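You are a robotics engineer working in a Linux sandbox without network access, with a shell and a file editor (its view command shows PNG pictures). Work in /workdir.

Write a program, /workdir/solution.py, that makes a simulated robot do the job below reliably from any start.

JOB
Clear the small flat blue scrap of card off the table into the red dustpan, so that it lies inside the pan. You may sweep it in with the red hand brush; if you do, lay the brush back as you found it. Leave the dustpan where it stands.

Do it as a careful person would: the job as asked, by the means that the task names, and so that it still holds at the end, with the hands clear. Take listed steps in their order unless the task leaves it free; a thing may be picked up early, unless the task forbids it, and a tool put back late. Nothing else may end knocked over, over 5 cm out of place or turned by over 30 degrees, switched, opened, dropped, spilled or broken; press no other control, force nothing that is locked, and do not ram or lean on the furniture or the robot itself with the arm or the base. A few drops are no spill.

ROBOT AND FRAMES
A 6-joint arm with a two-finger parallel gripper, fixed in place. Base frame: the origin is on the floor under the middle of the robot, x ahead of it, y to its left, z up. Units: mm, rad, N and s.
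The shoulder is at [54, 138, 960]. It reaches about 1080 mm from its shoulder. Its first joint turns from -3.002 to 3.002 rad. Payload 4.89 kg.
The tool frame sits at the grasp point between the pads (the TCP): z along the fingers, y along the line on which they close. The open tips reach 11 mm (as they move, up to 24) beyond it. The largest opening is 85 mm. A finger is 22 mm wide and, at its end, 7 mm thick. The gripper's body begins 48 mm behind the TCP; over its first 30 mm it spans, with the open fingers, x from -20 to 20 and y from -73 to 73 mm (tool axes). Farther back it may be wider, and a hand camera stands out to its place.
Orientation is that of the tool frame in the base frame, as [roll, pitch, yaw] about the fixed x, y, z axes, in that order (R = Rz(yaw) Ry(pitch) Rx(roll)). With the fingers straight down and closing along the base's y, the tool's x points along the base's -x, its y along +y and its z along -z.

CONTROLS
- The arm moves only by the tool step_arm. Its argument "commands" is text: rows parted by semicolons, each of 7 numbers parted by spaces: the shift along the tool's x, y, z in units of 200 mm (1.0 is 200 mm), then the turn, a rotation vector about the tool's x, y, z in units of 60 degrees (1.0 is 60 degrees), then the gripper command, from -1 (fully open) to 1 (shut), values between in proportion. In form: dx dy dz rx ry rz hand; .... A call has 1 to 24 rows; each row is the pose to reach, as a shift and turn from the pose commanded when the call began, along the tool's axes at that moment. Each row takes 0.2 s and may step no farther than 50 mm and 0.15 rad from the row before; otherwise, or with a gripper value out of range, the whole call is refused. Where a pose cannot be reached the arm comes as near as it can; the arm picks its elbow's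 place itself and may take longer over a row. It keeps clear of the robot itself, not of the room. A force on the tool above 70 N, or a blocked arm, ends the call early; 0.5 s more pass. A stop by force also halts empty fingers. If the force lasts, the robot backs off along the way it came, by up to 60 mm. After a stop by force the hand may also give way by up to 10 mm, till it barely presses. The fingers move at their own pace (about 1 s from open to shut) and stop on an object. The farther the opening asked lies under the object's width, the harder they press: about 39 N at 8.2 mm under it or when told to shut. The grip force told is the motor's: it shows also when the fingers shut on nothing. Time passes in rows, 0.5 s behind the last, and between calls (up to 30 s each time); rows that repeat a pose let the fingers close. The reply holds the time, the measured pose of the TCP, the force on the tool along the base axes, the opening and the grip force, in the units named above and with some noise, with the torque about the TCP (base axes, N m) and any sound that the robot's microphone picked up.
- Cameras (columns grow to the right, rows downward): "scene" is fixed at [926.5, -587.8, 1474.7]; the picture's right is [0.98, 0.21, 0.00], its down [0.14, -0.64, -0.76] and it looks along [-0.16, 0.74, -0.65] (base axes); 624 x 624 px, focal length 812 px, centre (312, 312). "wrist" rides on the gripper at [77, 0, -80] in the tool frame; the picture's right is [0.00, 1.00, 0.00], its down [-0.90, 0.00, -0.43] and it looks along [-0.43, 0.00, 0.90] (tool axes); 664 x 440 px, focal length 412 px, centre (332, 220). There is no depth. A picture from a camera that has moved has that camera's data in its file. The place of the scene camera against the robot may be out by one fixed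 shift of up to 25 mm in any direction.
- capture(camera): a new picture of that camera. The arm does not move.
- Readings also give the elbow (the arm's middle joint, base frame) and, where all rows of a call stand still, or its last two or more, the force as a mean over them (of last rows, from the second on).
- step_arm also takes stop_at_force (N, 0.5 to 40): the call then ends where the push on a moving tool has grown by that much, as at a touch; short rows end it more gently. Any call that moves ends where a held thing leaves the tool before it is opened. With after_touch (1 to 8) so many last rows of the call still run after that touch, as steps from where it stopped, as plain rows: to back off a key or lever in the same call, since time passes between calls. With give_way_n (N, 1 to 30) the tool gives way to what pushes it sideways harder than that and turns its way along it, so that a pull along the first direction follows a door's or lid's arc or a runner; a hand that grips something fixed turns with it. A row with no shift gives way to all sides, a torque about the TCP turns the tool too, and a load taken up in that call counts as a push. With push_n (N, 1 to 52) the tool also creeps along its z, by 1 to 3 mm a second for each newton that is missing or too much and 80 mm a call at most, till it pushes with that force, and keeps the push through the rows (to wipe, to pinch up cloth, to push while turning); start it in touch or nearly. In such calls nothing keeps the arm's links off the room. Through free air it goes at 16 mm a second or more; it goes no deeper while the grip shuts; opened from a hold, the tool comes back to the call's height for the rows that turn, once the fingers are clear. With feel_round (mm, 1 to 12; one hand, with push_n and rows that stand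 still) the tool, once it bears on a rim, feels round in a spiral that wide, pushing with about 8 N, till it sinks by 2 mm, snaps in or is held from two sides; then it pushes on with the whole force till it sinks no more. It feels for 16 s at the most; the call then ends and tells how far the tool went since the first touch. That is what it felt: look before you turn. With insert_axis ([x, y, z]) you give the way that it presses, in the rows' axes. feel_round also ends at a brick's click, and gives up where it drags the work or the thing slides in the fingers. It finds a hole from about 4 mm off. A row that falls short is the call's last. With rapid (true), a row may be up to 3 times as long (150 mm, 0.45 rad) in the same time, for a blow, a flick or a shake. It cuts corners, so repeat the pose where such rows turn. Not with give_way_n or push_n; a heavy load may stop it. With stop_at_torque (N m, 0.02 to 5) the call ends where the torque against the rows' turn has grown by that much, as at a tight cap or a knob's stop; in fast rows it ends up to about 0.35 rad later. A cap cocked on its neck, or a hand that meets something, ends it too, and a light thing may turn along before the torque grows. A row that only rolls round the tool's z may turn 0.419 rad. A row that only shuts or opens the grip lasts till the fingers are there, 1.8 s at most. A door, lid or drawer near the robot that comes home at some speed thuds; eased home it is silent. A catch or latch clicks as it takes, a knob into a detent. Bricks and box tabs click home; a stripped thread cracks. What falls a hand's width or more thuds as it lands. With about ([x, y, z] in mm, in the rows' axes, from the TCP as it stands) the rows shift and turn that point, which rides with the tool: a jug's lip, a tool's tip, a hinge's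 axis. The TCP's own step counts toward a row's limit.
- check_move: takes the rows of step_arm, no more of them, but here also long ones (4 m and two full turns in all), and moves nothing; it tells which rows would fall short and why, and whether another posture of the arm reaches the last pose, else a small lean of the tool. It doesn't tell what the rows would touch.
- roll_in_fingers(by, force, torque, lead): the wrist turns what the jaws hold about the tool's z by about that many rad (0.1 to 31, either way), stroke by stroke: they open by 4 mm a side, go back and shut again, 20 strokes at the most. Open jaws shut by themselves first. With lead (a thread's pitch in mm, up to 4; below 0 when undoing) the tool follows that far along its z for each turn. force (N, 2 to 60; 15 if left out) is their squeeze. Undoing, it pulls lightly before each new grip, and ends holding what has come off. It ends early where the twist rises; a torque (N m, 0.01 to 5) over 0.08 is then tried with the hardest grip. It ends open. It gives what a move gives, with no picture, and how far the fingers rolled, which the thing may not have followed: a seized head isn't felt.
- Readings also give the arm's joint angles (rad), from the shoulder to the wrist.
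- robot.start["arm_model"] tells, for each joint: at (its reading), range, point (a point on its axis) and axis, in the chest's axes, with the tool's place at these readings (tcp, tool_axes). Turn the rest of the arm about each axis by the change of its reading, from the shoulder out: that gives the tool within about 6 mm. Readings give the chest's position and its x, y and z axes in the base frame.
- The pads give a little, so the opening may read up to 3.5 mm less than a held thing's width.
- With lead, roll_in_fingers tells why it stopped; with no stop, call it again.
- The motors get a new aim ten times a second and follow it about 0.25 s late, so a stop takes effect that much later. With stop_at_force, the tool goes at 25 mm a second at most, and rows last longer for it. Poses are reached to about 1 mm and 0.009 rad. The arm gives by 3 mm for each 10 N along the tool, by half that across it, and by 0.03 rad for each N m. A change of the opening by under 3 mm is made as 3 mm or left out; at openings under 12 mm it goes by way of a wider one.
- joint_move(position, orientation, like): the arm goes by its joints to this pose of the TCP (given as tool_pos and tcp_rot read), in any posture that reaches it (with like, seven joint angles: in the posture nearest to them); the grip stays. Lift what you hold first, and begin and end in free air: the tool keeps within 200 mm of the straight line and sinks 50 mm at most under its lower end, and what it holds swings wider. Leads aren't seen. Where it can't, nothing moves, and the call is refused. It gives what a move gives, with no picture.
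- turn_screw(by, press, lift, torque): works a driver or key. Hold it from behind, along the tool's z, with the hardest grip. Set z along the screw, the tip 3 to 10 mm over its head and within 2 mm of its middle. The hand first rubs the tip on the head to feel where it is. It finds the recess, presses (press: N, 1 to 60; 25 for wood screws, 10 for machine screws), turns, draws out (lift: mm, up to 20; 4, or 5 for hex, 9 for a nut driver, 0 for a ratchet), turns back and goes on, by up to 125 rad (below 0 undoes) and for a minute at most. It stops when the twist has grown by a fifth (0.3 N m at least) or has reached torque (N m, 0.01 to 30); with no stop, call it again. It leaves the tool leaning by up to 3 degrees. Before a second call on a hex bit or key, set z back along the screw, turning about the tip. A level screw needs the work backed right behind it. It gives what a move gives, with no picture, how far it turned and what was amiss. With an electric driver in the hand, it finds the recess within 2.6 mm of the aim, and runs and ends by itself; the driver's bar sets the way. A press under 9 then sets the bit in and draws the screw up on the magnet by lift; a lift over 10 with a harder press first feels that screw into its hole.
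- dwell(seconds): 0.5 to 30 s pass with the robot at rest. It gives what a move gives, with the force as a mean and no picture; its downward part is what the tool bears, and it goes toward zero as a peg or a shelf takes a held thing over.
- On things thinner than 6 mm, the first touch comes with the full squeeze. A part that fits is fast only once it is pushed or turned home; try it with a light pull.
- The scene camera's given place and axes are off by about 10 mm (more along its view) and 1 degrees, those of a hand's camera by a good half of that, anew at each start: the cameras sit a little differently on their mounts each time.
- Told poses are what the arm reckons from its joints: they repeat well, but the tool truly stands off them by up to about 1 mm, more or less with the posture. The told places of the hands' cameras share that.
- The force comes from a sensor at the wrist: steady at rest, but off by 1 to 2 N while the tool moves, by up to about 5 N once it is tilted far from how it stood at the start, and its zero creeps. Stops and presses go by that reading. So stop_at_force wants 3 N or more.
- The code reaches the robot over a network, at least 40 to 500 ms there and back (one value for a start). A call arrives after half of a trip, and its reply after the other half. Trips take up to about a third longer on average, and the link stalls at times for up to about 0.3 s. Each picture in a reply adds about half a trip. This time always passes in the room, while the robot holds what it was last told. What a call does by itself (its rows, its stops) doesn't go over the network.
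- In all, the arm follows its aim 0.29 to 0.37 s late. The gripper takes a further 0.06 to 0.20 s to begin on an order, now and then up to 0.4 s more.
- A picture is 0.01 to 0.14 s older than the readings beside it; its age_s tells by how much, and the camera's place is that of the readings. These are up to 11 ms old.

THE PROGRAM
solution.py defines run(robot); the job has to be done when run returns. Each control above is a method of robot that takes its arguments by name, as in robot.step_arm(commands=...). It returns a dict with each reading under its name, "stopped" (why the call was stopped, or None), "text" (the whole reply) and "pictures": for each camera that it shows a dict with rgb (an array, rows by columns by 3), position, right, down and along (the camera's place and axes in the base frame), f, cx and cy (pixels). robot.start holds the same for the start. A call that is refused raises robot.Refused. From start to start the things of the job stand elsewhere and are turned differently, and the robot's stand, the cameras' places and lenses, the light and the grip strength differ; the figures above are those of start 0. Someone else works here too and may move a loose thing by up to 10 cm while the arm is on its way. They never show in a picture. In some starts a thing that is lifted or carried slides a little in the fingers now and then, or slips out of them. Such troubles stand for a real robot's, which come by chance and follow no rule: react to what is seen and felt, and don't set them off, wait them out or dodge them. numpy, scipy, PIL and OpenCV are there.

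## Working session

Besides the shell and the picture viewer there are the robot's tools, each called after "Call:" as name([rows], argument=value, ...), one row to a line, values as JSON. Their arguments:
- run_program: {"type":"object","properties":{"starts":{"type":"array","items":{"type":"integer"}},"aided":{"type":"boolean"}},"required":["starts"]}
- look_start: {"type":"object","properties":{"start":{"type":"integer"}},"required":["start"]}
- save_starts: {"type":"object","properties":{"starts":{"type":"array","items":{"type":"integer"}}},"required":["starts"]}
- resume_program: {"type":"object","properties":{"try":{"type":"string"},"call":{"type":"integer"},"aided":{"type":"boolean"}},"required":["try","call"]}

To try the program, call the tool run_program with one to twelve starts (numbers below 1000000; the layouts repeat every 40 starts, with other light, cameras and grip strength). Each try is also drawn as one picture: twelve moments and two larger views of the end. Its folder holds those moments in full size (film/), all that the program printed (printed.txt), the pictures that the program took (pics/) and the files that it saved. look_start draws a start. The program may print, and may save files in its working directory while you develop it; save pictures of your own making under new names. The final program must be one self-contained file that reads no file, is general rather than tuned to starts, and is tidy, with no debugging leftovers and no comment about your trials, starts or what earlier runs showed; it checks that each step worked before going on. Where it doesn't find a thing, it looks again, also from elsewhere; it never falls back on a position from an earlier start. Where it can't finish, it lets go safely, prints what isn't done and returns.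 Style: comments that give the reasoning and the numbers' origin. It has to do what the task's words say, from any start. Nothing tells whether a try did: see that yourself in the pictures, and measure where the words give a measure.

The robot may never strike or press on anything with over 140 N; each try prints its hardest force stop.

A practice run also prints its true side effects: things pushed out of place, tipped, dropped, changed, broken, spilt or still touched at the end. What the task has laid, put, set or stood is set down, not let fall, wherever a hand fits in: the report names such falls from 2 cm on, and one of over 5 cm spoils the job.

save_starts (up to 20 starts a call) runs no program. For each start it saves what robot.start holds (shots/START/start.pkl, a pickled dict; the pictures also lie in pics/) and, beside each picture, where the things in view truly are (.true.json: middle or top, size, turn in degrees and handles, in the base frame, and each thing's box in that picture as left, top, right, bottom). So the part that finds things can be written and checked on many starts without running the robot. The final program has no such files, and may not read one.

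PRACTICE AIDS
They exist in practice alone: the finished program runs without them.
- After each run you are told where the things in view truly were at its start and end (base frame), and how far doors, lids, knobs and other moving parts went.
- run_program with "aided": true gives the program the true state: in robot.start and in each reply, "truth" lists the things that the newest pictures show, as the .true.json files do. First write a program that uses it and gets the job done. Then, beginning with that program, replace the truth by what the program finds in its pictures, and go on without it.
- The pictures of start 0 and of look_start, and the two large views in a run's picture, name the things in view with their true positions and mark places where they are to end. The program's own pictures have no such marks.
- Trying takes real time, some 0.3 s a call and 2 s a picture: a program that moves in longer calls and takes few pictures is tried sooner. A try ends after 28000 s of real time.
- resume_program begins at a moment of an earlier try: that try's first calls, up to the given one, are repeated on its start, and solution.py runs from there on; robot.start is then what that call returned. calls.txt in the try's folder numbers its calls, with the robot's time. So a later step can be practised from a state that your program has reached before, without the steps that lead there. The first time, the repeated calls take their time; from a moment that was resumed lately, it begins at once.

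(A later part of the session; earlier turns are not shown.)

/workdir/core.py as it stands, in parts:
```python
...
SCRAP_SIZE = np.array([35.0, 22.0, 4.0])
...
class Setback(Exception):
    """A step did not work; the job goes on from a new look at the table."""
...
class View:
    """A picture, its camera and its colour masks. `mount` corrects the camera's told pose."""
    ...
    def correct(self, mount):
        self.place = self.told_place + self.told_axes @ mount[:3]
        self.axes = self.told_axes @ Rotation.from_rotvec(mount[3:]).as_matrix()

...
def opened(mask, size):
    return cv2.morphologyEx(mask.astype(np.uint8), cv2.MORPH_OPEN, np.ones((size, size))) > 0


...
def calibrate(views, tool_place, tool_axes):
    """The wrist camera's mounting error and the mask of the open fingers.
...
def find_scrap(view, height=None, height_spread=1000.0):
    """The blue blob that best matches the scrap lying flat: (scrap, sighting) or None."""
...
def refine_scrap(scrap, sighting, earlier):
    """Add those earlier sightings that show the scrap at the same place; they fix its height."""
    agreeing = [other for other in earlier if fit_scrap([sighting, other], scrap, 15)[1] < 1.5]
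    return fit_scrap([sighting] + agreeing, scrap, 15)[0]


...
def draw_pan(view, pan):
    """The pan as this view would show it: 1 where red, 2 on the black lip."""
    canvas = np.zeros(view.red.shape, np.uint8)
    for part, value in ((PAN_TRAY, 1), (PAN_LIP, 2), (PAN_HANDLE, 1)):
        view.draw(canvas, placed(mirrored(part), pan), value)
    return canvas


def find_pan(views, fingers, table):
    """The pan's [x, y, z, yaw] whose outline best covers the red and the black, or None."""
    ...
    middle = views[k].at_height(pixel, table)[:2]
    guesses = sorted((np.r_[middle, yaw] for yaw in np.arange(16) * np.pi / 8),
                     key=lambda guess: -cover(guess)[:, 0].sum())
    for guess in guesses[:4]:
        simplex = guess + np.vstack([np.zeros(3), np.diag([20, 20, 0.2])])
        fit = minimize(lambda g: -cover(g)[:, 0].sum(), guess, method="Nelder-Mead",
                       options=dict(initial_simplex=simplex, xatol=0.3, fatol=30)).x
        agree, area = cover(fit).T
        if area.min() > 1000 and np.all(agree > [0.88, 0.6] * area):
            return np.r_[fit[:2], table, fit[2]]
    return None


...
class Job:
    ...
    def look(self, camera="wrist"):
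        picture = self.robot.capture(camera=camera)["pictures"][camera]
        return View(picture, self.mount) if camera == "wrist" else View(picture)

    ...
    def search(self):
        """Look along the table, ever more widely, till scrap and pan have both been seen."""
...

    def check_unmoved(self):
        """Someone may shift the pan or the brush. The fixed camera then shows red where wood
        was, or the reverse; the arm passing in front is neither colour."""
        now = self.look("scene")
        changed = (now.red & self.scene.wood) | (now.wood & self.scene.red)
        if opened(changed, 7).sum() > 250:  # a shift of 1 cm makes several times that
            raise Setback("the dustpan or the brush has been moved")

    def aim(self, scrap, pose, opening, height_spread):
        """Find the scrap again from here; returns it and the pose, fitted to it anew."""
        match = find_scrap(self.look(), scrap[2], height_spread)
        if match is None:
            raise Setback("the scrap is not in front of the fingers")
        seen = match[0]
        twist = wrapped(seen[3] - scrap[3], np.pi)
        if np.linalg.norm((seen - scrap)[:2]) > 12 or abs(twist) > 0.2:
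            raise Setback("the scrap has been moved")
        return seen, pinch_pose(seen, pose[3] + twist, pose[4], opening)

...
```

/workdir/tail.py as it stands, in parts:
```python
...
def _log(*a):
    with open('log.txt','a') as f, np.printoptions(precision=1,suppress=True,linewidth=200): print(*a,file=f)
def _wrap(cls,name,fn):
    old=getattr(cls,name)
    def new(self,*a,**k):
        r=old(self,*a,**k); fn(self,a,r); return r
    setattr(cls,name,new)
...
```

View /tmp/a.png

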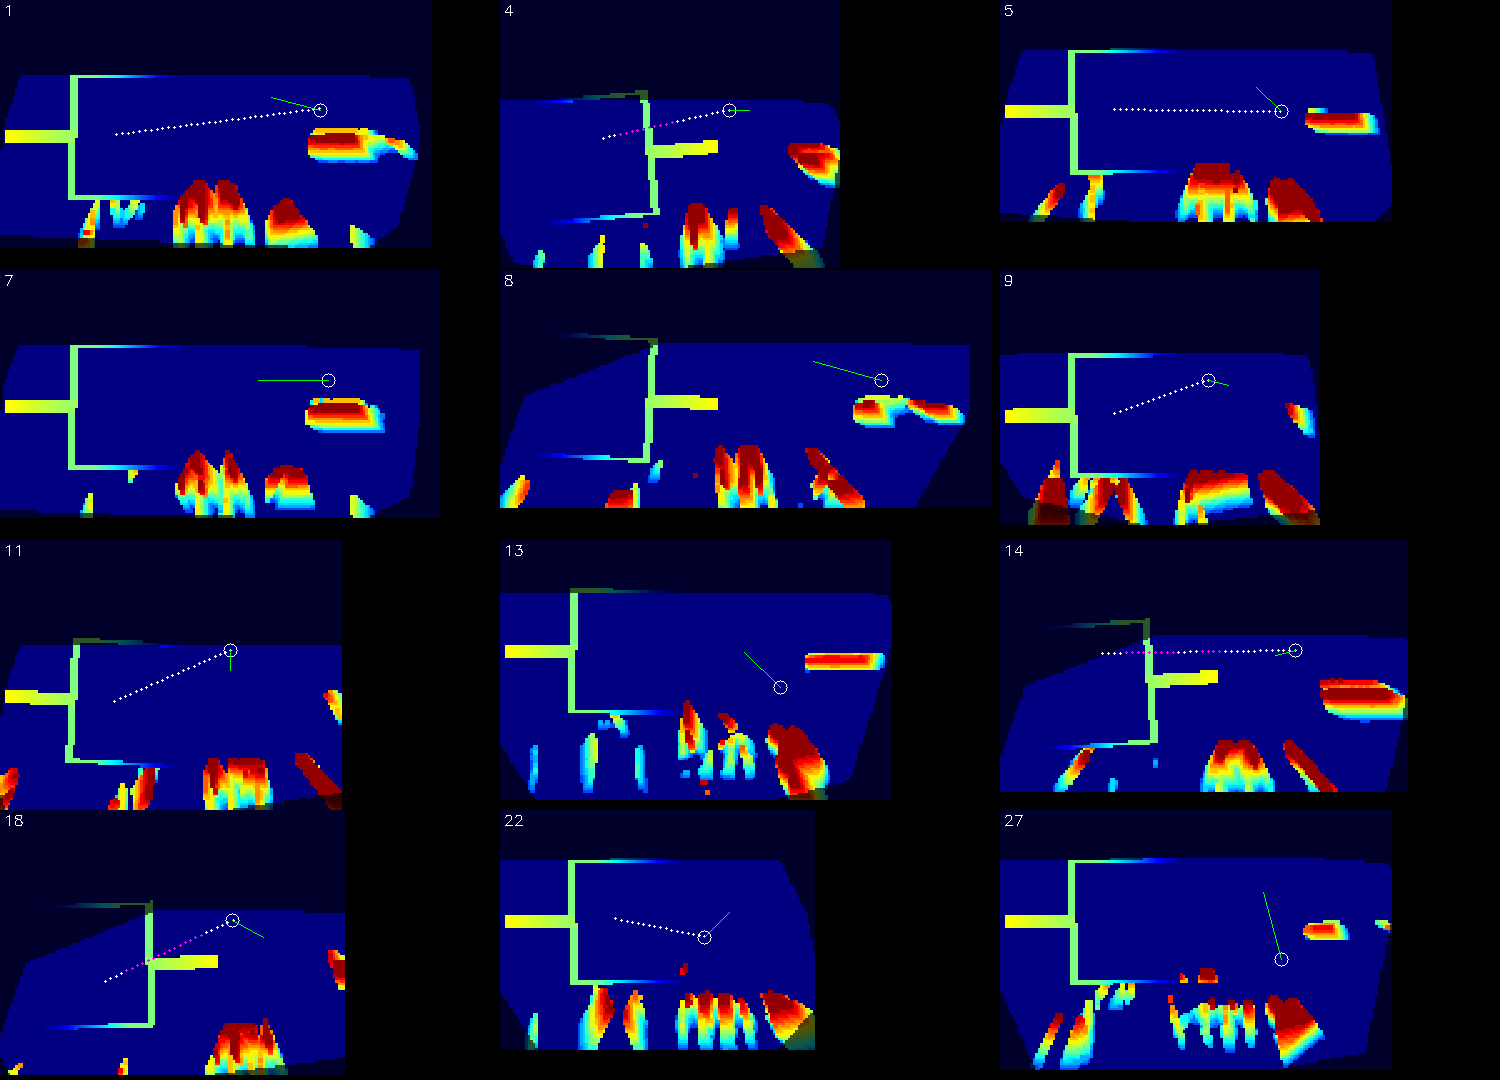

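View /workdir/start0/pics/000_scene.png

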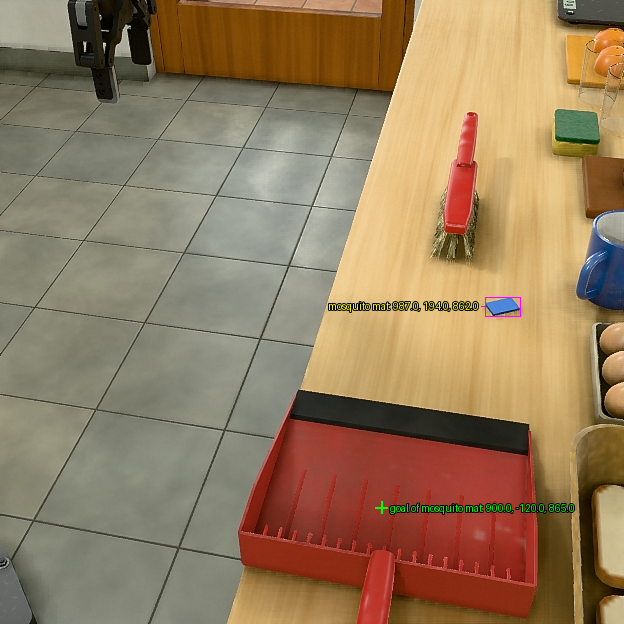

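```bash
cd /workdir && cat core.py tail.py > solution.py && python -c "import solution"
```

```text
(no output)
```

Call:
run_program(starts=[1,7,8,13,27,14])

```text
start 1: the program ran to its end; ended at 113 s after 90 calls; force stops 0; side effects: none; picture: runs/007_start1/film.png
truly, at the start (base frame, mm): mosquito mat middle [849.0, 297.0, 862.0], turned -165.0 degrees; dustpan top [900.0, -120.0, 865.0], turned 90.0 degrees
truly, at the end (base frame, mm): mosquito mat middle [901.0, -114.0, 866.0], turned 177.0 degrees; dustpan top [900.0, -120.0, 865.0], turned 90.0 degrees; dustpan middle [900.0, -158.0, 892.0], turned 90.0 degrees; slice of bread middle [1133.0, -114.0, 873.0]; bread basket middle [1135.0, -170.0, 897.0], turned -90.0 degrees; egg middle [1120.0, 44.0, 885.0], turned 1.0 degrees; slice of bread middle [1132.0, -227.0, 873.0]; egg middle [1120.0, 90.0, 885.0], turned 1.0 degrees; egg tray middle [1120.0, 90.0, 871.0], turned -90.0 degrees; egg middle [1120.0, 136.0, 885.0], turned -1.0 degrees; toaster cancel button middle [1265.0, -60.0, 898.0], slid to -0.0 (shut 0.0, open 2.0); blue mug middle [1103.0, 236.0, 906.0], turned -130.0 degrees
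truly, parts that move: toaster cancel button slides from 0 (shut) to 2 (open) mm: -0 at the start, -0 to -0 on the way, -0 at the end
Setback: a move did not arrive (stopped in row 7: the held thing left the tool; the commanded pose is now the measured one).
Setback: a move did not arrive (stopped in row 15: the held thing left the tool; the commanded pose is now the measured one).
Done: the scrap lies inside the dustpan.

start 7: the program ran to its end; ended at 52 s after 36 calls; force stops 0; side effects: none; picture: runs/007_start7/film.png
truly, at the start (base frame, mm): mosquito mat middle [848.0, 317.0, 862.0], turned 13.0 degrees; dustpan top [900.0, -120.0, 865.0], turned 90.0 degrees
truly, at the end (base frame, mm): mosquito mat middle [901.0, -112.0, 866.0], turned -33.0 degrees; dustpan top [900.0, -120.0, 865.0], turned 90.0 degrees; dustpan middle [900.0, -158.0, 892.0], turned 90.0 degrees; bread basket middle [1135.0, -170.0, 897.0], turned -90.0 degrees; slice of bread middle [1133.0, -114.0, 873.0]; slice of bread middle [1132.0, -227.0, 873.0]; nutcracker lever middle [1120.0, -406.0, 1070.0], turned to -100.0 degrees (shut -100.0, open 6.0); egg tray middle [1120.0, 90.0, 871.0], turned -90.0 degrees
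truly, parts that move: nutcracker lever turns from -100 (shut) to 6 (open) degrees: -100 at the start, -100 to -100 on the way, -100 at the end
Done: the scrap lies inside the dustpan.

start 8: the program ran to its end; ended at 158 s after 88 calls; force stops 0; side effects: none; picture: runs/007_start8/film.png
truly, at the start (base frame, mm): mosquito mat middle [856.0, 381.0, 862.0], turned -124.0 degrees; dustpan top [890.0, -166.0, 865.0], turned -93.0 degrees
truly, at the end (base frame, mm): mosquito mat middle [857.0, -173.0, 866.0], turned 180.0 degrees; dustpan top [890.0, -166.0, 865.0], turned -93.0 degrees; dustpan middle [892.0, -128.0, 892.0], turned -93.0 degrees; bread basket middle [1135.0, -120.0, 897.0], turned -90.0 degrees; slice of bread middle [1132.0, -177.0, 873.0]; slice of bread middle [1133.0, -64.0, 873.0]; egg middle [1120.0, 94.0, 885.0], turned 1.0 degrees; egg middle [1120.0, 140.0, 885.0], turned 1.0 degrees; egg tray middle [1120.0, 140.0, 871.0], turned -90.0 degrees; egg middle [1120.0, 186.0, 885.0], turned -1.0 degrees
Drawing the scrap into the open first.
Setback: a move did not arrive (stopped in row 8: the held thing left the tool; the commanded pose is now the measured one).
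Done: the scrap lies inside the dustpan.

start 13: the program ran to its end; ended at 213 s after 144 calls; force stops 0; side effects: none; picture: runs/007_start13/film.png
truly, at the start (base frame, mm): mosquito mat middle [925.0, 319.0, 862.0], turned -83.0 degrees; dustpan top [850.0, -20.0, 865.0], turned 90.0 degrees
truly, at the end (base frame, mm): mosquito mat middle [925.0, 319.0, 862.0], turned -83.0 degrees; dustpan top [850.0, -20.0, 865.0], turned 90.0 degrees; egg middle [1070.0, 190.0, 885.0], turned 1.0 degrees; egg middle [1070.0, 144.0, 885.0], turned 1.0 degrees; egg middle [1070.0, 236.0, 885.0], turned -1.0 degrees; dustpan middle [850.0, -58.0, 892.0], turned 90.0 degrees; egg tray middle [1070.0, 190.0, 871.0], turned -90.0 degrees; blue mug middle [1053.0, 336.0, 906.0], turned -130.0 degrees; hand brush middle [870.0, 510.0, 899.0], turned -90.0 degrees; slice of bread middle [1083.0, -14.0, 873.0]; bread basket middle [1085.0, -70.0, 897.0], turned -90.0 degrees; egg cup middle [1197.0, 239.0, 882.0], turned -89.0 degrees; egg cup middle [1202.0, 177.0, 882.0], turned -85.0 degrees
truly, parts that move: nutcracker lever turns from -100 (shut) to 6 (open) degrees: -100 at the start, -100 to -100 on the way, -100 at the end
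Drawing the scrap into the open first.
Setback: the dustpan or the brush has been moved.
Drawing the scrap into the open first.
Setback: the dustpan or the brush has been moved.
Drawing the scrap into the open first.
Setback: the dustpan or the brush has been moved.
Drawing the scrap into the open first.
Setback: the dustpan or the brush has been moved.
Drawing the scrap into the open first.
Setback: the dustpan or the brush has been moved.
Drawing the scrap into the open first.
Setback: the dustpan or the brush has been moved.
Drawing the scrap into the open first.
Setback: the dustpan or the brush has been moved.
Drawing the scrap into the open first.
Setback: the dustpan or the brush has been moved.
Not done: the scrap could not be put into the dustpan.

start 27: the program ran to its end; ended at 86 s after 64 calls; force stops 0; side effects: none; picture: runs/007_start27/film.png
truly, at the start (base frame, mm): mosquito mat middle [979.0, 274.0, 862.0], turned 43.0 degrees; dustpan top [900.0, -70.0, 865.0], turned 90.0 degrees
truly, at the end (base frame, mm): mosquito mat middle [899.0, -59.0, 866.0], turned -19.0 degrees; dustpan top [900.0, -70.0, 865.0], turned 90.0 degrees; dustpan middle [900.0, -108.0, 892.0], turned 90.0 degrees; bread basket middle [1135.0, -120.0, 897.0], turned -90.0 degrees; slice of bread middle [1133.0, -64.0, 873.0]; slice of bread middle [1132.0, -177.0, 873.0]; nutcracker lever middle [1120.0, -356.0, 1070.0], turned to -100.0 degrees (shut -100.0, open 6.0); egg middle [1120.0, 94.0, 885.0], turned 1.0 degrees; egg middle [1120.0, 140.0, 885.0], turned 1.0 degrees; egg tray middle [1120.0, 140.0, 871.0], turned -90.0 degrees; egg middle [1120.0, 186.0, 885.0], turned -1.0 degrees
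truly, parts that move: nutcracker lever turns from -100 (shut) to 6 (open) degrees: -100 at the start, -100 to -100 on the way, -100 at the end; egg boiler switch turns from -7 (shut) to 7 (open) degrees: -7 at the start, -7 to -7 on the way, -7 at the end
Setback: a move did not arrive (stopped in row 11: the held thing left the tool; the commanded pose is now the measured one).
Done: the scrap lies inside the dustpan.

start 14: the program ran to its end; ended at 66 s after 46 calls; force stops 0; side effects: none; picture: runs/007_start14/film.png
truly, at the start (base frame, mm): mosquito mat middle [760.0, 206.0, 862.0], turned -133.0 degrees; dustpan top [831.0, -167.0, 865.0], turned -87.0 degrees
truly, at the end (base frame, mm): mosquito mat middle [769.0, -178.0, 866.0], turned 147.0 degrees; dustpan top [831.0, -167.0, 865.0], turned -87.0 degrees; dustpan middle [828.0, -129.0, 892.0], turned -87.0 degrees; bread basket middle [1085.0, -170.0, 897.0], turned -90.0 degrees; slice of bread middle [1082.0, -227.0, 873.0]; slice of bread middle [1083.0, -114.0, 873.0]
truly, parts that move: nutcracker lever turns from -100 (shut) to 6 (open) degrees: -100 at the start, -100 to -100 on the way, -100 at the end
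Setback: the dustpan is no longer where it was seen.
Done: the scrap lies inside the dustpan.
```

```bash
cd /workdir/runs && for k in 1 8 27 13 14; do echo == $k; cat 007_start$k/log.txt | head -30; done; cat 007_start1/calls.txt | sed -n 15,45p | cut -c1-150
```

```text
== 1
t 8.2 scrap [ 849.3  297.7  853.  -165.7] pan [ 901.  -124.8  853.    89.9] mount [ 5.8 -3.   1.5]
 pinch (array([14.3, 24. ]), 22, 'room 29')
  aim [ 849.1  295.9  857.  -165.7] off [ 35.    7.4 -78.5   0.   -0.1]
  aim [ 848.3  296.6  857.8 -165.6] off [ 13.    4.3 -30.8   0.2   0.1]
  aim [ 848.   296.5  858.8 -165.4] off [-0.3 -0.2 -1.2 -0.1  0.1]
 picked t 25.9 [845.4 296.3 887.4  14.8  23.9] 22.1 18.3 [-0.2, 1.6, 0.6]
 carry to [ 898.3 -113.1  904.4  -31.1   23.9] lift max 17
t 41.1 scrap [ 853.6  261.   854.  -170.6] pan [ 900.5 -125.2  854.    89.8] mount [ 5.8 -3.   1.5]
 pinch (array([ 9.4, 18. ]), 22, 'room 24')
  aim [ 852.8  260.3  857.6 -171.1] off [ 26.6   3.9 -81.7  -0.4   0.1]
  aim [ 852.4  260.8  858.5 -170.5] off [  9.7   2.  -32.6   0.2   0. ]
  aim [ 852.3  261.2  858.9 -170.8] off [ 0.4  0.8 -1.  -0.2  0. ]
 picked t 59.6 [851.3 260.3 887.2   9.3  18. ] 22.1 18.2 [0.3, 1.3, 0.3]
 carry to [ 899.7 -115.   904.2  -13.6   18. ] lift max 17
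t 78.3 scrap [872.7 107.3 853.9 177.2] pan [ 900.1 -123.7  853.9   90. ] mount [ 5.8 -3.   1.5]
 pinch (array([-2.8,  0. ]), 22, 'room 70')
  aim [870.6 106.5 859.2 176.8] off [ -1.4  -0.6 -84.6  -0.4  -0.1]
  aim [870.6 106.7 859.9 177.3] off [  0.5   0.3 -33.8   0.2   0.2]
  aim [871.  107.  859.9 177.1] off [-0.2  0.6 -0.2 -0.1 -0.1]
 picked t 93.4 [871.4 106.9 884.6  -2.8   0.1] 22.1 18.0 [0.1, -0.1, 0.0]
 carry to [ 900.2 -113.7  901.6   -2.8    0.1] lift max 17
 set t 105.6 [ 899.9 -113.6  888.5   -2.8    0.1]
== 8
t 11.6 scrap [857.2 378.7 864.1  56.1] pan [ 890.3 -165.1  864.1  266.9] mount [6.3 1.1 3.2]
 pinch None
 slide (array([165., -24.]), array([ -36.2, -135.2,    0. ]), 'room 24')
  aim [854.8 377.2 860.7  57.8] off [ 32.6 -11.1 -85.6   1.7  -0.1]
  aim [854.8 377.5 860.7  57.5] off [ 24.3  -5.  -54.3  -0.3  -0.1]
 slid [808.6 245.7 889.7 166.2 -24.3] [1.1, 4.8, 6.6]
t 57.8 scrap [823.2 254.7 862.2  56.6] pan [ 890.6 -165.4  862.2  266.7] mount [6.3 1.1 3.2]
 pinch (array([56.6,  0. ]), 22, 'room 42')
  aim [820.4 255.  859.8  58.9] off [ -3.    0.  -92.6   2.3  -0.1]
  aim [820.3 254.8 859.5  57.7] off [  0.1   0.4 -35.1  -1.4  -0.1]
  aim [820.3 254.4 859.9  57.6] off [ 0.2 -0.6  0.2 -0.1  0.1]
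 picked t 85.3 [820.2 255.1 884.6  57.7  -0.3] 22.1 4.0 [0.4, -0.2, -0.2]
 carry to [ 855.  -173.4  901.6  -22.5   -0.3] lift max 65
t 104.2 scrap [827.9 195.5 862.   45.3] pan [ 890.5 -165.5  862.   266.6] mount [6.3 1.1 3.2]
 pinch (array([45.3,  0. ]), 22, 'room 80')
  aim [825.2 195.9 859.8  45.6] off [ -2.4   0.5 -92.2   0.5   0.2]
  aim [824.7 195.9 859.9  45.2] off [ -0.2  -0.2 -34.7  -0.9  -0.1]
  aim [824.9 195.8 859.9  45.7] off [ 0.1 -0.2 -0.1  0.5  0.3]
 picked t 132.2 [824.6 195.9 884.8  45.1  -0.3] 22.1 4.1 [0.7, -0.3, 0.3]
 carry to [ 854.9 -173.4  901.8   -0.7   -0.3] lift max 65
 set t 149.9 [ 854.5 -172.6  888.5   -0.7   -0.3]
== 27
t 10.7 scrap [ 979.3  275.   853.9 -137.5] pan [899.4 -68.8 853.9  90.3] mount [ 0.6  6.3 -6.4]
 pinch (array([42.5, 24. ]), 22, 'room 11')
  aim [ 978.4  274.4  858.8 -136.2] off [ 25.7  24.8 -77.2   1.2   0.4]
  aim [ 978.2  274.   860.  -136.3] off [ 10.5   9.  -30.4   0.2  -0. ]
  aim [ 978.2  274.3  860.3 -136.3] off [-0.3  0.3 -0.1  0.1 -0.1]
 picked t 29.7 [976.5 272.  887.9  43.6  24.3] 21.8 16.6 [0.0, 0.3, -0.3]
 carry to [896.6 -56.7 904.9 -36.7  24.3] lift max 23
t 46.8 scrap [959.7 167.8 855.8 160.6] pan [899.  -69.9 855.8  90. ] mount [ 0.6  6.3 -6.4]
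 pinch (array([-19.4,  12. ]), 22, 'room 49')
  aim [958.6 166.5 859.7 161.4] off [ 16.6  -7.5 -84.4   0.4  -0.2]
  aim [958.8 166.2 860.4 161.4] off [  7.2  -2.2 -32.8   0.   -0.1]
  aim [958.9 166.  860.3 161.4] off [ 0.3 -0.6 -0.1  0.1 -0.1]
 picked t 65.7 [959.6 166.  887.3 -18.6  11.7] 21.8 17.2 [0.1, 0.0, -0.1]
 carry to [899.9 -60.2 904.3 -18.6  11.7] lift max 17
 set t 78.6 [898.8 -60.3 891.5 -18.6  12. ]
== 13
t 10.4 scrap [924.2 319.4 860.9  96.9] pan [849.5 -21.2 860.9  89.9] mount [ 0.3 -4.1 -0.9]
 pinch None
 slide (array([60., 24.]), array([-70.7, -70.7,   0. ]), 'room 24')
  aim [926.2 320.3 858.7  98.1] off [ 20.5  32.9 -84.7   1.5   0.1]
t 36.9 scrap [923.5 319.7 862.9  97.3] pan [850.  -21.4 862.9  90. ] mount [ 0.3 -4.1 -0.9]
 pinch None
 slide (array([60., 24.]), array([-86.6, -50. ,   0. ]), 'room 25')
  aim [926.6 320.8 858.1  98.2] off [ 21.2  32.9 -86.8   0.8  -0.2]
t 66.1 scrap [923.1 319.6 863.4  96.6] pan [850.  -21.9 863.4  90. ] mount [ 0.3 -4.1 -0.9]
 pinch None
 slide (array([60., 24.]), array([-86.6, -50. ,   0. ]), 'room 25')
  aim [926.3 320.7 859.4  98. ] off [ 21.5  32.7 -86.1   1.5   0.1]
t 91.8 scrap [924.1 319.2 861.5  96.2] pan [849.7 -21.4 861.5  90. ] mount [ 0.3 -4.1 -0.9]
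 pinch None
 slide (array([60., 24.]), array([-86.6, -50. ,   0. ]), 'room 24')
  aim [926.7 320.4 859.   97.7] off [ 21.2  33.2 -85.    1.4  -0. ]
t 119.4 scrap [924.1 319.4 861.2  96.5] pan [849.8 -21.3 861.2  89.8] mount [ 0.3 -4.1 -0.9]
 pinch None
 slide (array([60., 24.]), array([-86.6, -50. ,   0. ]), 'room 24')
  aim [926.3 320.4 858.9  98.3] off [ 20.4  32.6 -84.4   1.7   0.2]
t 145.0 scrap [924.1 319.3 861.3  96.9] pan [850.  -21.5 861.3  89.9] mount [ 0.3 -4.1 -0.9]
 pinch None
 slide (array([60., 24.]), array([-86.6, -50. ,   0. ]), 'room 24')
  aim [926.4 320.3 858.9  98. ] off [ 20.8  32.5 -84.8   1.2  -0.2]
t 172.8 scrap [924.1 319.1 862.1  96.8] pan [849.8 -21.3 862.1  89.9] mount [ 0.3 -4.1 -0.9]
 pinch None
 slide (array([60., 24.]), array([-86.6, -50. ,   0. ]), 'room 24')
  aim [926.4 320.3 859.   98.1] off [ 20.9  32.8 -85.2   1.2   0.1]
t 198.2 scrap [924.4 319.1 860.7  97. ] pan [849.9 -20.6 860.7  89.9] mount [ 0.3 -4.1 -0.9]
 pinch None
== 14
t 16.2 scrap [760.  208.6 867.2  47.7] pan [ 825.6 -162.6  867.2  273.7] mount [-0.4 -4.  -3.2]
 pinch (array([47.7,  0. ]), 22, 'room 56')
  aim [756.7 202.3 861.8  47.4] off [ -3.8  -5.9 -95.6  -0.3   0. ]
  aim [757.9 203.3 860.4  47.3] off [  1.4   0.6 -36.3  -0.4   0.1]
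  aim [758.3 204.2 860.3  47.5] off [ 0.   0.3  0.3  0.2 -0.3]
 picked t 42.0 [758.1 203.8 885.1  47.3   0.4] 22.0 4.3 [-0.5, 0.2, 0.2]
 carry to [ 766.5 -176.5  902.1  -32.9    0.4] lift max 65
 set t 59.8 [ 766.2 -176.3  888.7  -33.1    0.7]
15 18.2 s capture
16 18.3 s capture
17 19.8 s step_arm
18 19.8 s capture
19 21.5 s step_arm
20 23.9 s step_arm
21 23.9 s capture
22 24.8 s step_arm
23 25.9 s step_arm
24 27.6 s step_arm
25 27.6 s capture
26 29.4 s step_arm
27 31.9 s step_arm
28 33.6 s step_arm
29 33.6 s capture
30 35.6 s joint_move
31 35.6 s capture
32 36.8 s joint_move
33 36.9 s capture
34 38.1 s joint_move
35 38.1 s capture
36 41.1 s joint_move
37 41.2 s capture
38 43.6 s joint_move
39 43.9 s capture
40 48.3 s joint_move
41 50.0 s step_arm
42 51.5 s step_arm
43 51.5 s capture
44 51.6 s capture
45 53.1 s step_arm
```

View /workdir/runs/007_start1/film.png

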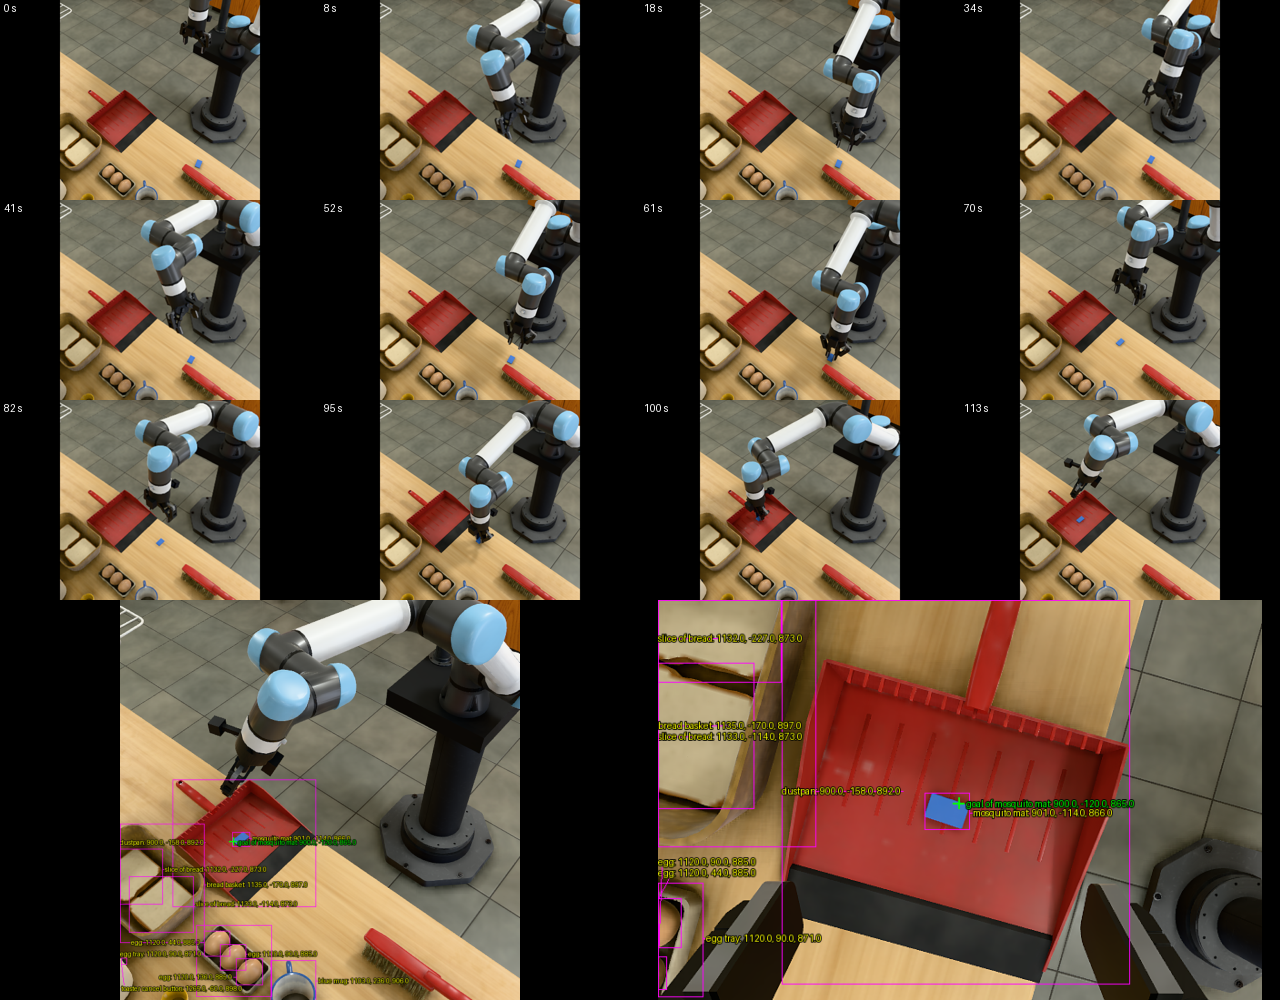

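```bash
cd /workdir && ls runs/007_start13/pics | head -24 && cat > chk.py <<'E'
import sys,json,glob,cv2,numpy as np
from PIL import Image
from core import *
def load(f):
    j=json.load(open(f[:-4]+'.json')); return j,np.array(Image.open(f).convert('RGB'))
fs=sorted(glob.glob(sys.argv[1]+'/pics/*scene.png')); print(fs[:4]); print(load(fs[0])[0])
E
python chk.py runs/007_start13
```

```text
000_scene.json
000_scene.png
000_wrist.json
000_wrist.png
001_scene.json
001_scene.png
003_wrist.json
003_wrist.png
005_wrist.json
005_wrist.png
008_wrist.json
008_wrist.png
010_wrist.json
010_wrist.png
013_wrist.json
013_wrist.png
018_wrist.json
018_wrist.png
019_scene.json
019_scene.png
022_scene.json
022_scene.png
024_wrist.json
024_wrist.png
['runs/007_start13/pics/000_scene.png', 'runs/007_start13/pics/001_scene.png', 'runs/007_start13/pics/019_scene.png', 'runs/007_start13/pics/022_scene.png']
{'position': [976.5, 741.1, 1481.9], 'right': [-0.8465, 0.5325, 0.0], 'down': [0.3351, 0.5328, -0.7771], 'along': [-0.4138, -0.6578, -0.6294], 'f': 583.8, 'cx': 312.0, 'cy': 312.0, 'age_s': 0.129}
```

```bash
cd /workdir && cat > chk.py <<'E'
import sys,json,glob,cv2,numpy as np
from PIL import Image
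from core import *
def load(f):
    j=json.load(open(f[:-4]+'.json')); j['cx']=j['cx']; j['rgb']=np.array(Image.open(f).convert('RGB')); return j
a,b=load(sys.argv[1]),load(sys.argv[2]); A,B=View(a),View(b)
ch=opened((B.red&A.wood)|(B.wood&A.red),7); print(ch.sum())
im=b['rgb'].copy(); im[ch]=(0,255,255)
cv2.imwrite('/tmp/a.png',np.hstack([a['rgb'],b['rgb'],im])[...,::-1])
E
python chk.py runs/007_start13/pics/001_scene.png runs/007_start13/pics/019_scene.png
```

```text
830
```

View /tmp/a.png

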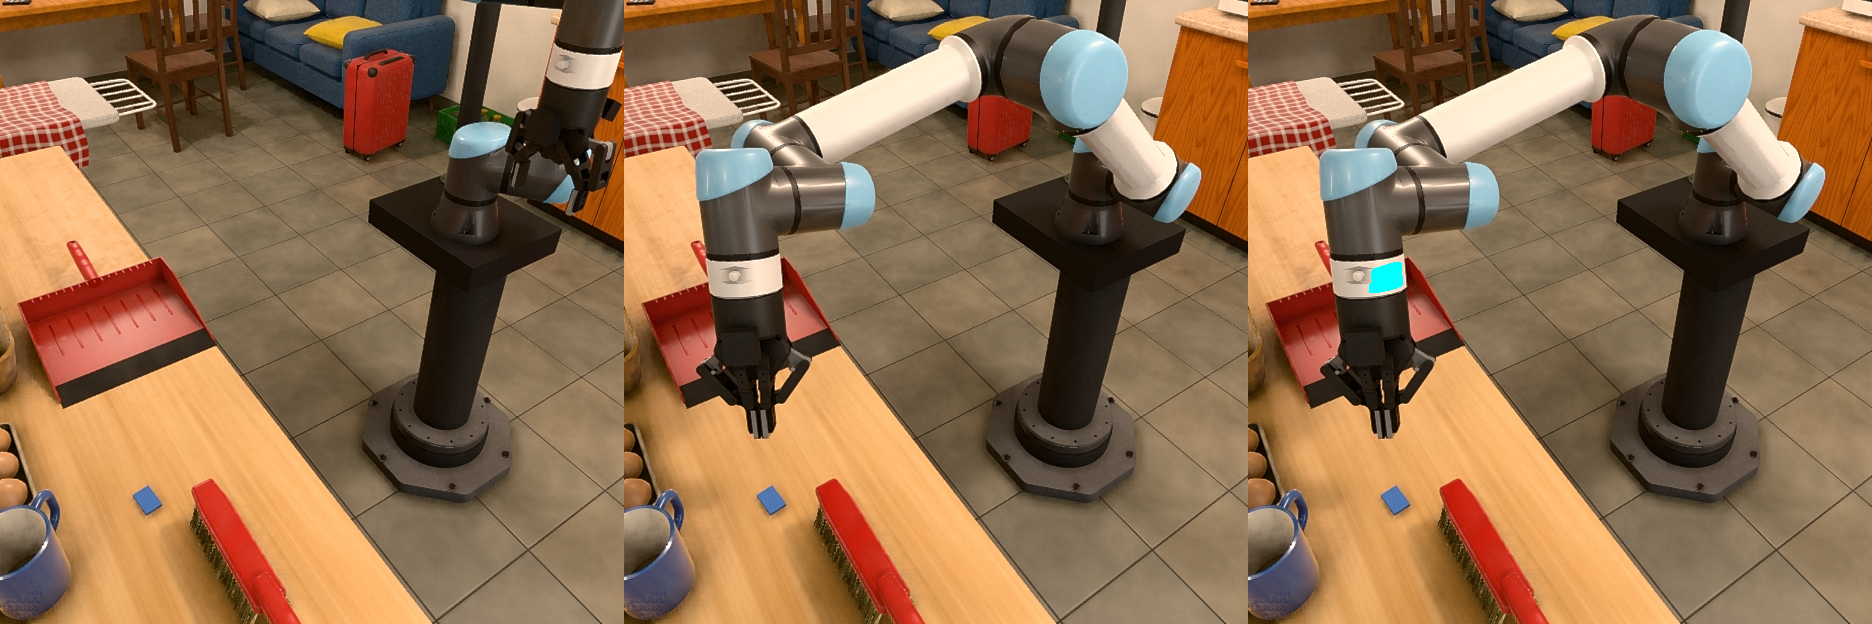

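```bash
cd /workdir && cat runs/007_start14/calls.txt | head -14; ls runs/007_start14/pics/*.png | head -14 | tr '\n' ' '; cat > rv.py <<'E'
import json,glob,pickle,re,numpy as np
from PIL import Image
from core import *
def load(f):
    j=json.load(open(f[:-4]+'.json')); j['rgb']=np.array(Image.open(f).convert('RGB')); return j
def runviews(d,start=None):
    k=int(re.search(r'start(\d+)',d).group(1))
    s=start or pickle.load(open(f'shots/{k}/start.pkl','rb'))
    fs=sorted(glob.glob(d+'/pics/*wrist.png')); V=[View(load(f)) for f in fs]
    R0=Rotation.from_euler('xyz',s['tcp_rot']).as_matrix(); p0=np.array(s['tool_pos'])
    Rm=R0.T@V[0].told_axes; pm=R0.T@(V[0].told_place-p0)
    R=V[3].told_axes@Rm.T; p=V[3].told_place-R@pm
    mount,fing=calibrate(V[1:4],p,R)
    for v in V: v.correct(mount)
    return V[1:],fing,fs[1:]
E
cat > t.py <<'E'
from rv import *
import core
np.set_printoptions(precision=2,suppress=True,linewidth=200)
V,fing,fs=runviews('runs/007_start14')
found=[m for m in map(find_scrap,V[:3]) if m]; sg=[s for _,s in found]
rough=refine_scrap(found[-1][0],sg[-1],sg[:-1]); m=find_scrap(V[3],rough[2],15); scrap=refine_scrap(*m,sg); print(rough,scrap)
for z in (855,860,865,870,scrap[2]):
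    pan=find_pan(V[:4],fing,z); print(z,pan)
pan=np.array([831,-167,860,np.radians(-87)])
ims=[]
for v,f in zip(V[:4],fs):
    c=draw_pan(v,pan); im=cv2.imread(f)
    for k,col in((1,(0,255,0)),(2,(255,255,0))):
        cs,_=cv2.findContours((c==k).astype(np.uint8),cv2.RETR_LIST,cv2.CHAIN_APPROX_NONE); cv2.drawContours(im,cs,-1,col,1)
    print([( (m&(c==k)&~fing).sum(),((c==k)&~fing).sum()) for k,m in((1,v.red),(2,v.dark))])
    ims.append(im)
cv2.imwrite('/tmp/a.png',np.vstack([np.hstack(ims[:2]),np.hstack(ims[2:])]))
E
python t.py
```

```text
1 0.1 s capture
2 2.2 s joint_move
3 2.2 s capture
4 3.7 s joint_move
5 3.8 s capture
6 6.0 s joint_move
7 6.0 s capture
8 8.2 s joint_move
9 8.3 s capture
10 9.0 s capture
11 11.0 s joint_move
12 11.1 s capture
13 12.4 s joint_move
14 12.4 s capture
runs/007_start14/pics/000_scene.png runs/007_start14/pics/000_wrist.png runs/007_start14/pics/001_scene.png runs/007_start14/pics/003_wrist.png runs/007_start14/pics/005_wrist.png runs/007_start14/pics/008_wrist.png runs/007_start14/pics/010_wrist.png runs/007_start14/pics/011_scene.png runs/007_start14/pics/013_wrist.png runs/007_start14/pics/015_wrist.png runs/007_start14/pics/017_wrist.png runs/007_start14/pics/020_wrist.png runs/007_start14/pics/023_wrist.png runs/007_start14/pics/028_wrist.png [754.76 204.71 865.78   0.82] [760.33 208.39 868.48   0.83]
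855 [ 827.39 -166.67  855.      4.76]
860 [ 826.51 -165.16  860.      4.77]
865 [ 825.81 -163.2   865.      4.77]
870 None
868.4820316341498 None
[(np.int64(9332), np.int64(10500)), (np.int64(0), np.int64(0))]
[(np.int64(46270), np.int64(48786)), (np.int64(9411), np.int64(9855))]
[(np.int64(49318), np.int64(51753)), (np.int64(8470), np.int64(9147))]
[(np.int64(42), np.int64(62)), (np.int64(0), np.int64(0))]
```

View /tmp/a.png

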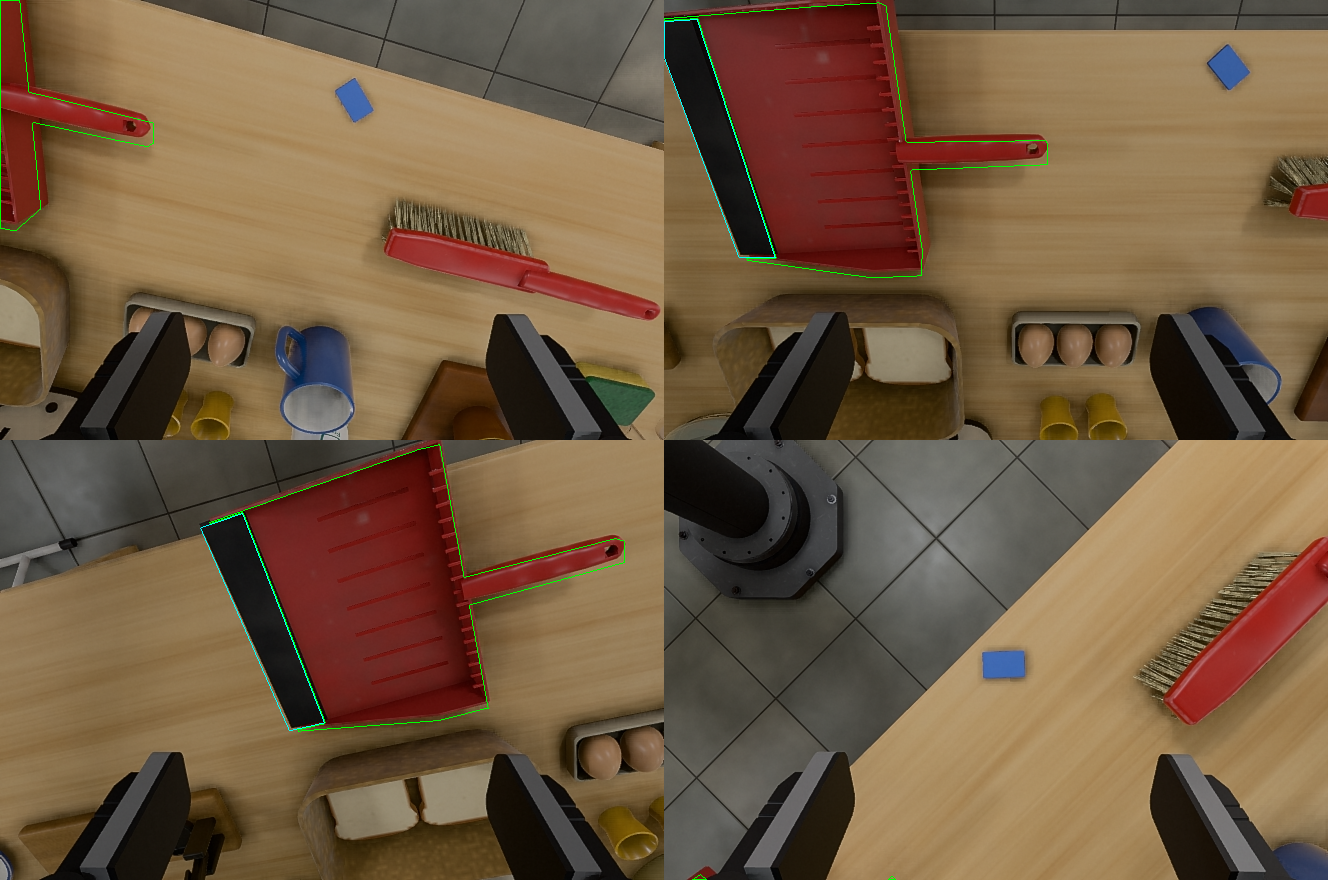

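```bash
cd /workdir && python - <<'E'
s=open('core.py').read()
s=s.replace("np.all(agree > [0.88, 0.6] * area)","np.all(agree > [0.8, 0.3] * area)")
old=s[s.index("    def check_unmoved(self):"):s.index("    def aim(self")]
new='''    def check_unmoved(self):
        """Someone may shift the pan or the brush. The fixed camera then shows red where wood
        was, or the reverse. The arm passing in front is neither: in warm light its white parts
        take on the wood's hue, but stay much paler."""
        before, now = self.scene, self.look("scene")
        vivid = 0.7 * np.percentile(before.chroma[before.wood], 75)
        changed = ((now.red & before.wood & (before.chroma > vivid))
                   | (before.red & now.wood & (now.chroma > vivid)))
        if opened(changed, 7).sum() > 250:  # a shift of 2 cm makes several times that
            raise Setback("the dustpan or the brush has been moved")

'''
s=s.replace(old,new)
open('core.py','w').write(s)
t=open('tail.py').read()
t+='''_wrap(Arm,'grip',lambda s,a,r:_log('  grip',a,s.reading['grip_width'],s.reading['grasp_force']))
_wrap(Arm,'follow',lambda s,a,r:(s.opening<SCRAP_SIZE[0] and s.opening>10) and _log('  held',s.reading['time_s'],s.reading['grip_width'],s.reading['grasp_force'],r and r[:45]))
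'''
open('tail.py','w').write(t)
E
cat > t.py <<'E'
import pickle,cv2
from core import *
ims=[]
for k in range(30):
    s=pickle.load(open(f'shots/{k}/start.pkl','rb')); p=s['pictures']['scene']; v=View(p)
    vivid=0.7*np.percentile(v.chroma[v.wood],75)
    im=p['rgb'].copy(); im[v.wood&(v.chroma>vivid)]=(0,255,0); im[v.wood&(v.chroma<=vivid)]=(0,90,255); im[v.red]=(255,0,255)
    ims.append(cv2.resize(im,(250,250),interpolation=cv2.INTER_AREA)); print(k,int(vivid),s['grip_width'],end=' | ')
cv2.imwrite('/tmp/a.png',np.vstack([np.hstack(ims[k:k+6]) for k in range(0,30,6)])[...,::-1])
E
python t.py; cat core.py tail.py > solution.py
```

```text
0 71 85.3 | 1 69 85.3 | 2 67 85.2 | 3 62 85.1 | 4 105 85.3 | 5 72 85.1 | 6 69 85.2 | 7 73 85.3 | 8 74 85.1 | 9 61 85.1 | 10 67 85.1 | 11 84 85.2 | 12 77 85.0 | 13 92 85.1 | 14 72 85.2 | 15 72 85.2 | 16 75 85.3 | 17 77 85.1 | 18 67 85.2 | 19 69 85.1 | 20 81 85.3 | 21 82 85.1 | 22 73 85.0 | 23 75 85.1 | 24 79 85.3 | 25 74 85.1 | 26 118 85.3 | 27 69 85.0 | 28 77 85.1 | 29 63 85.2 | 
```

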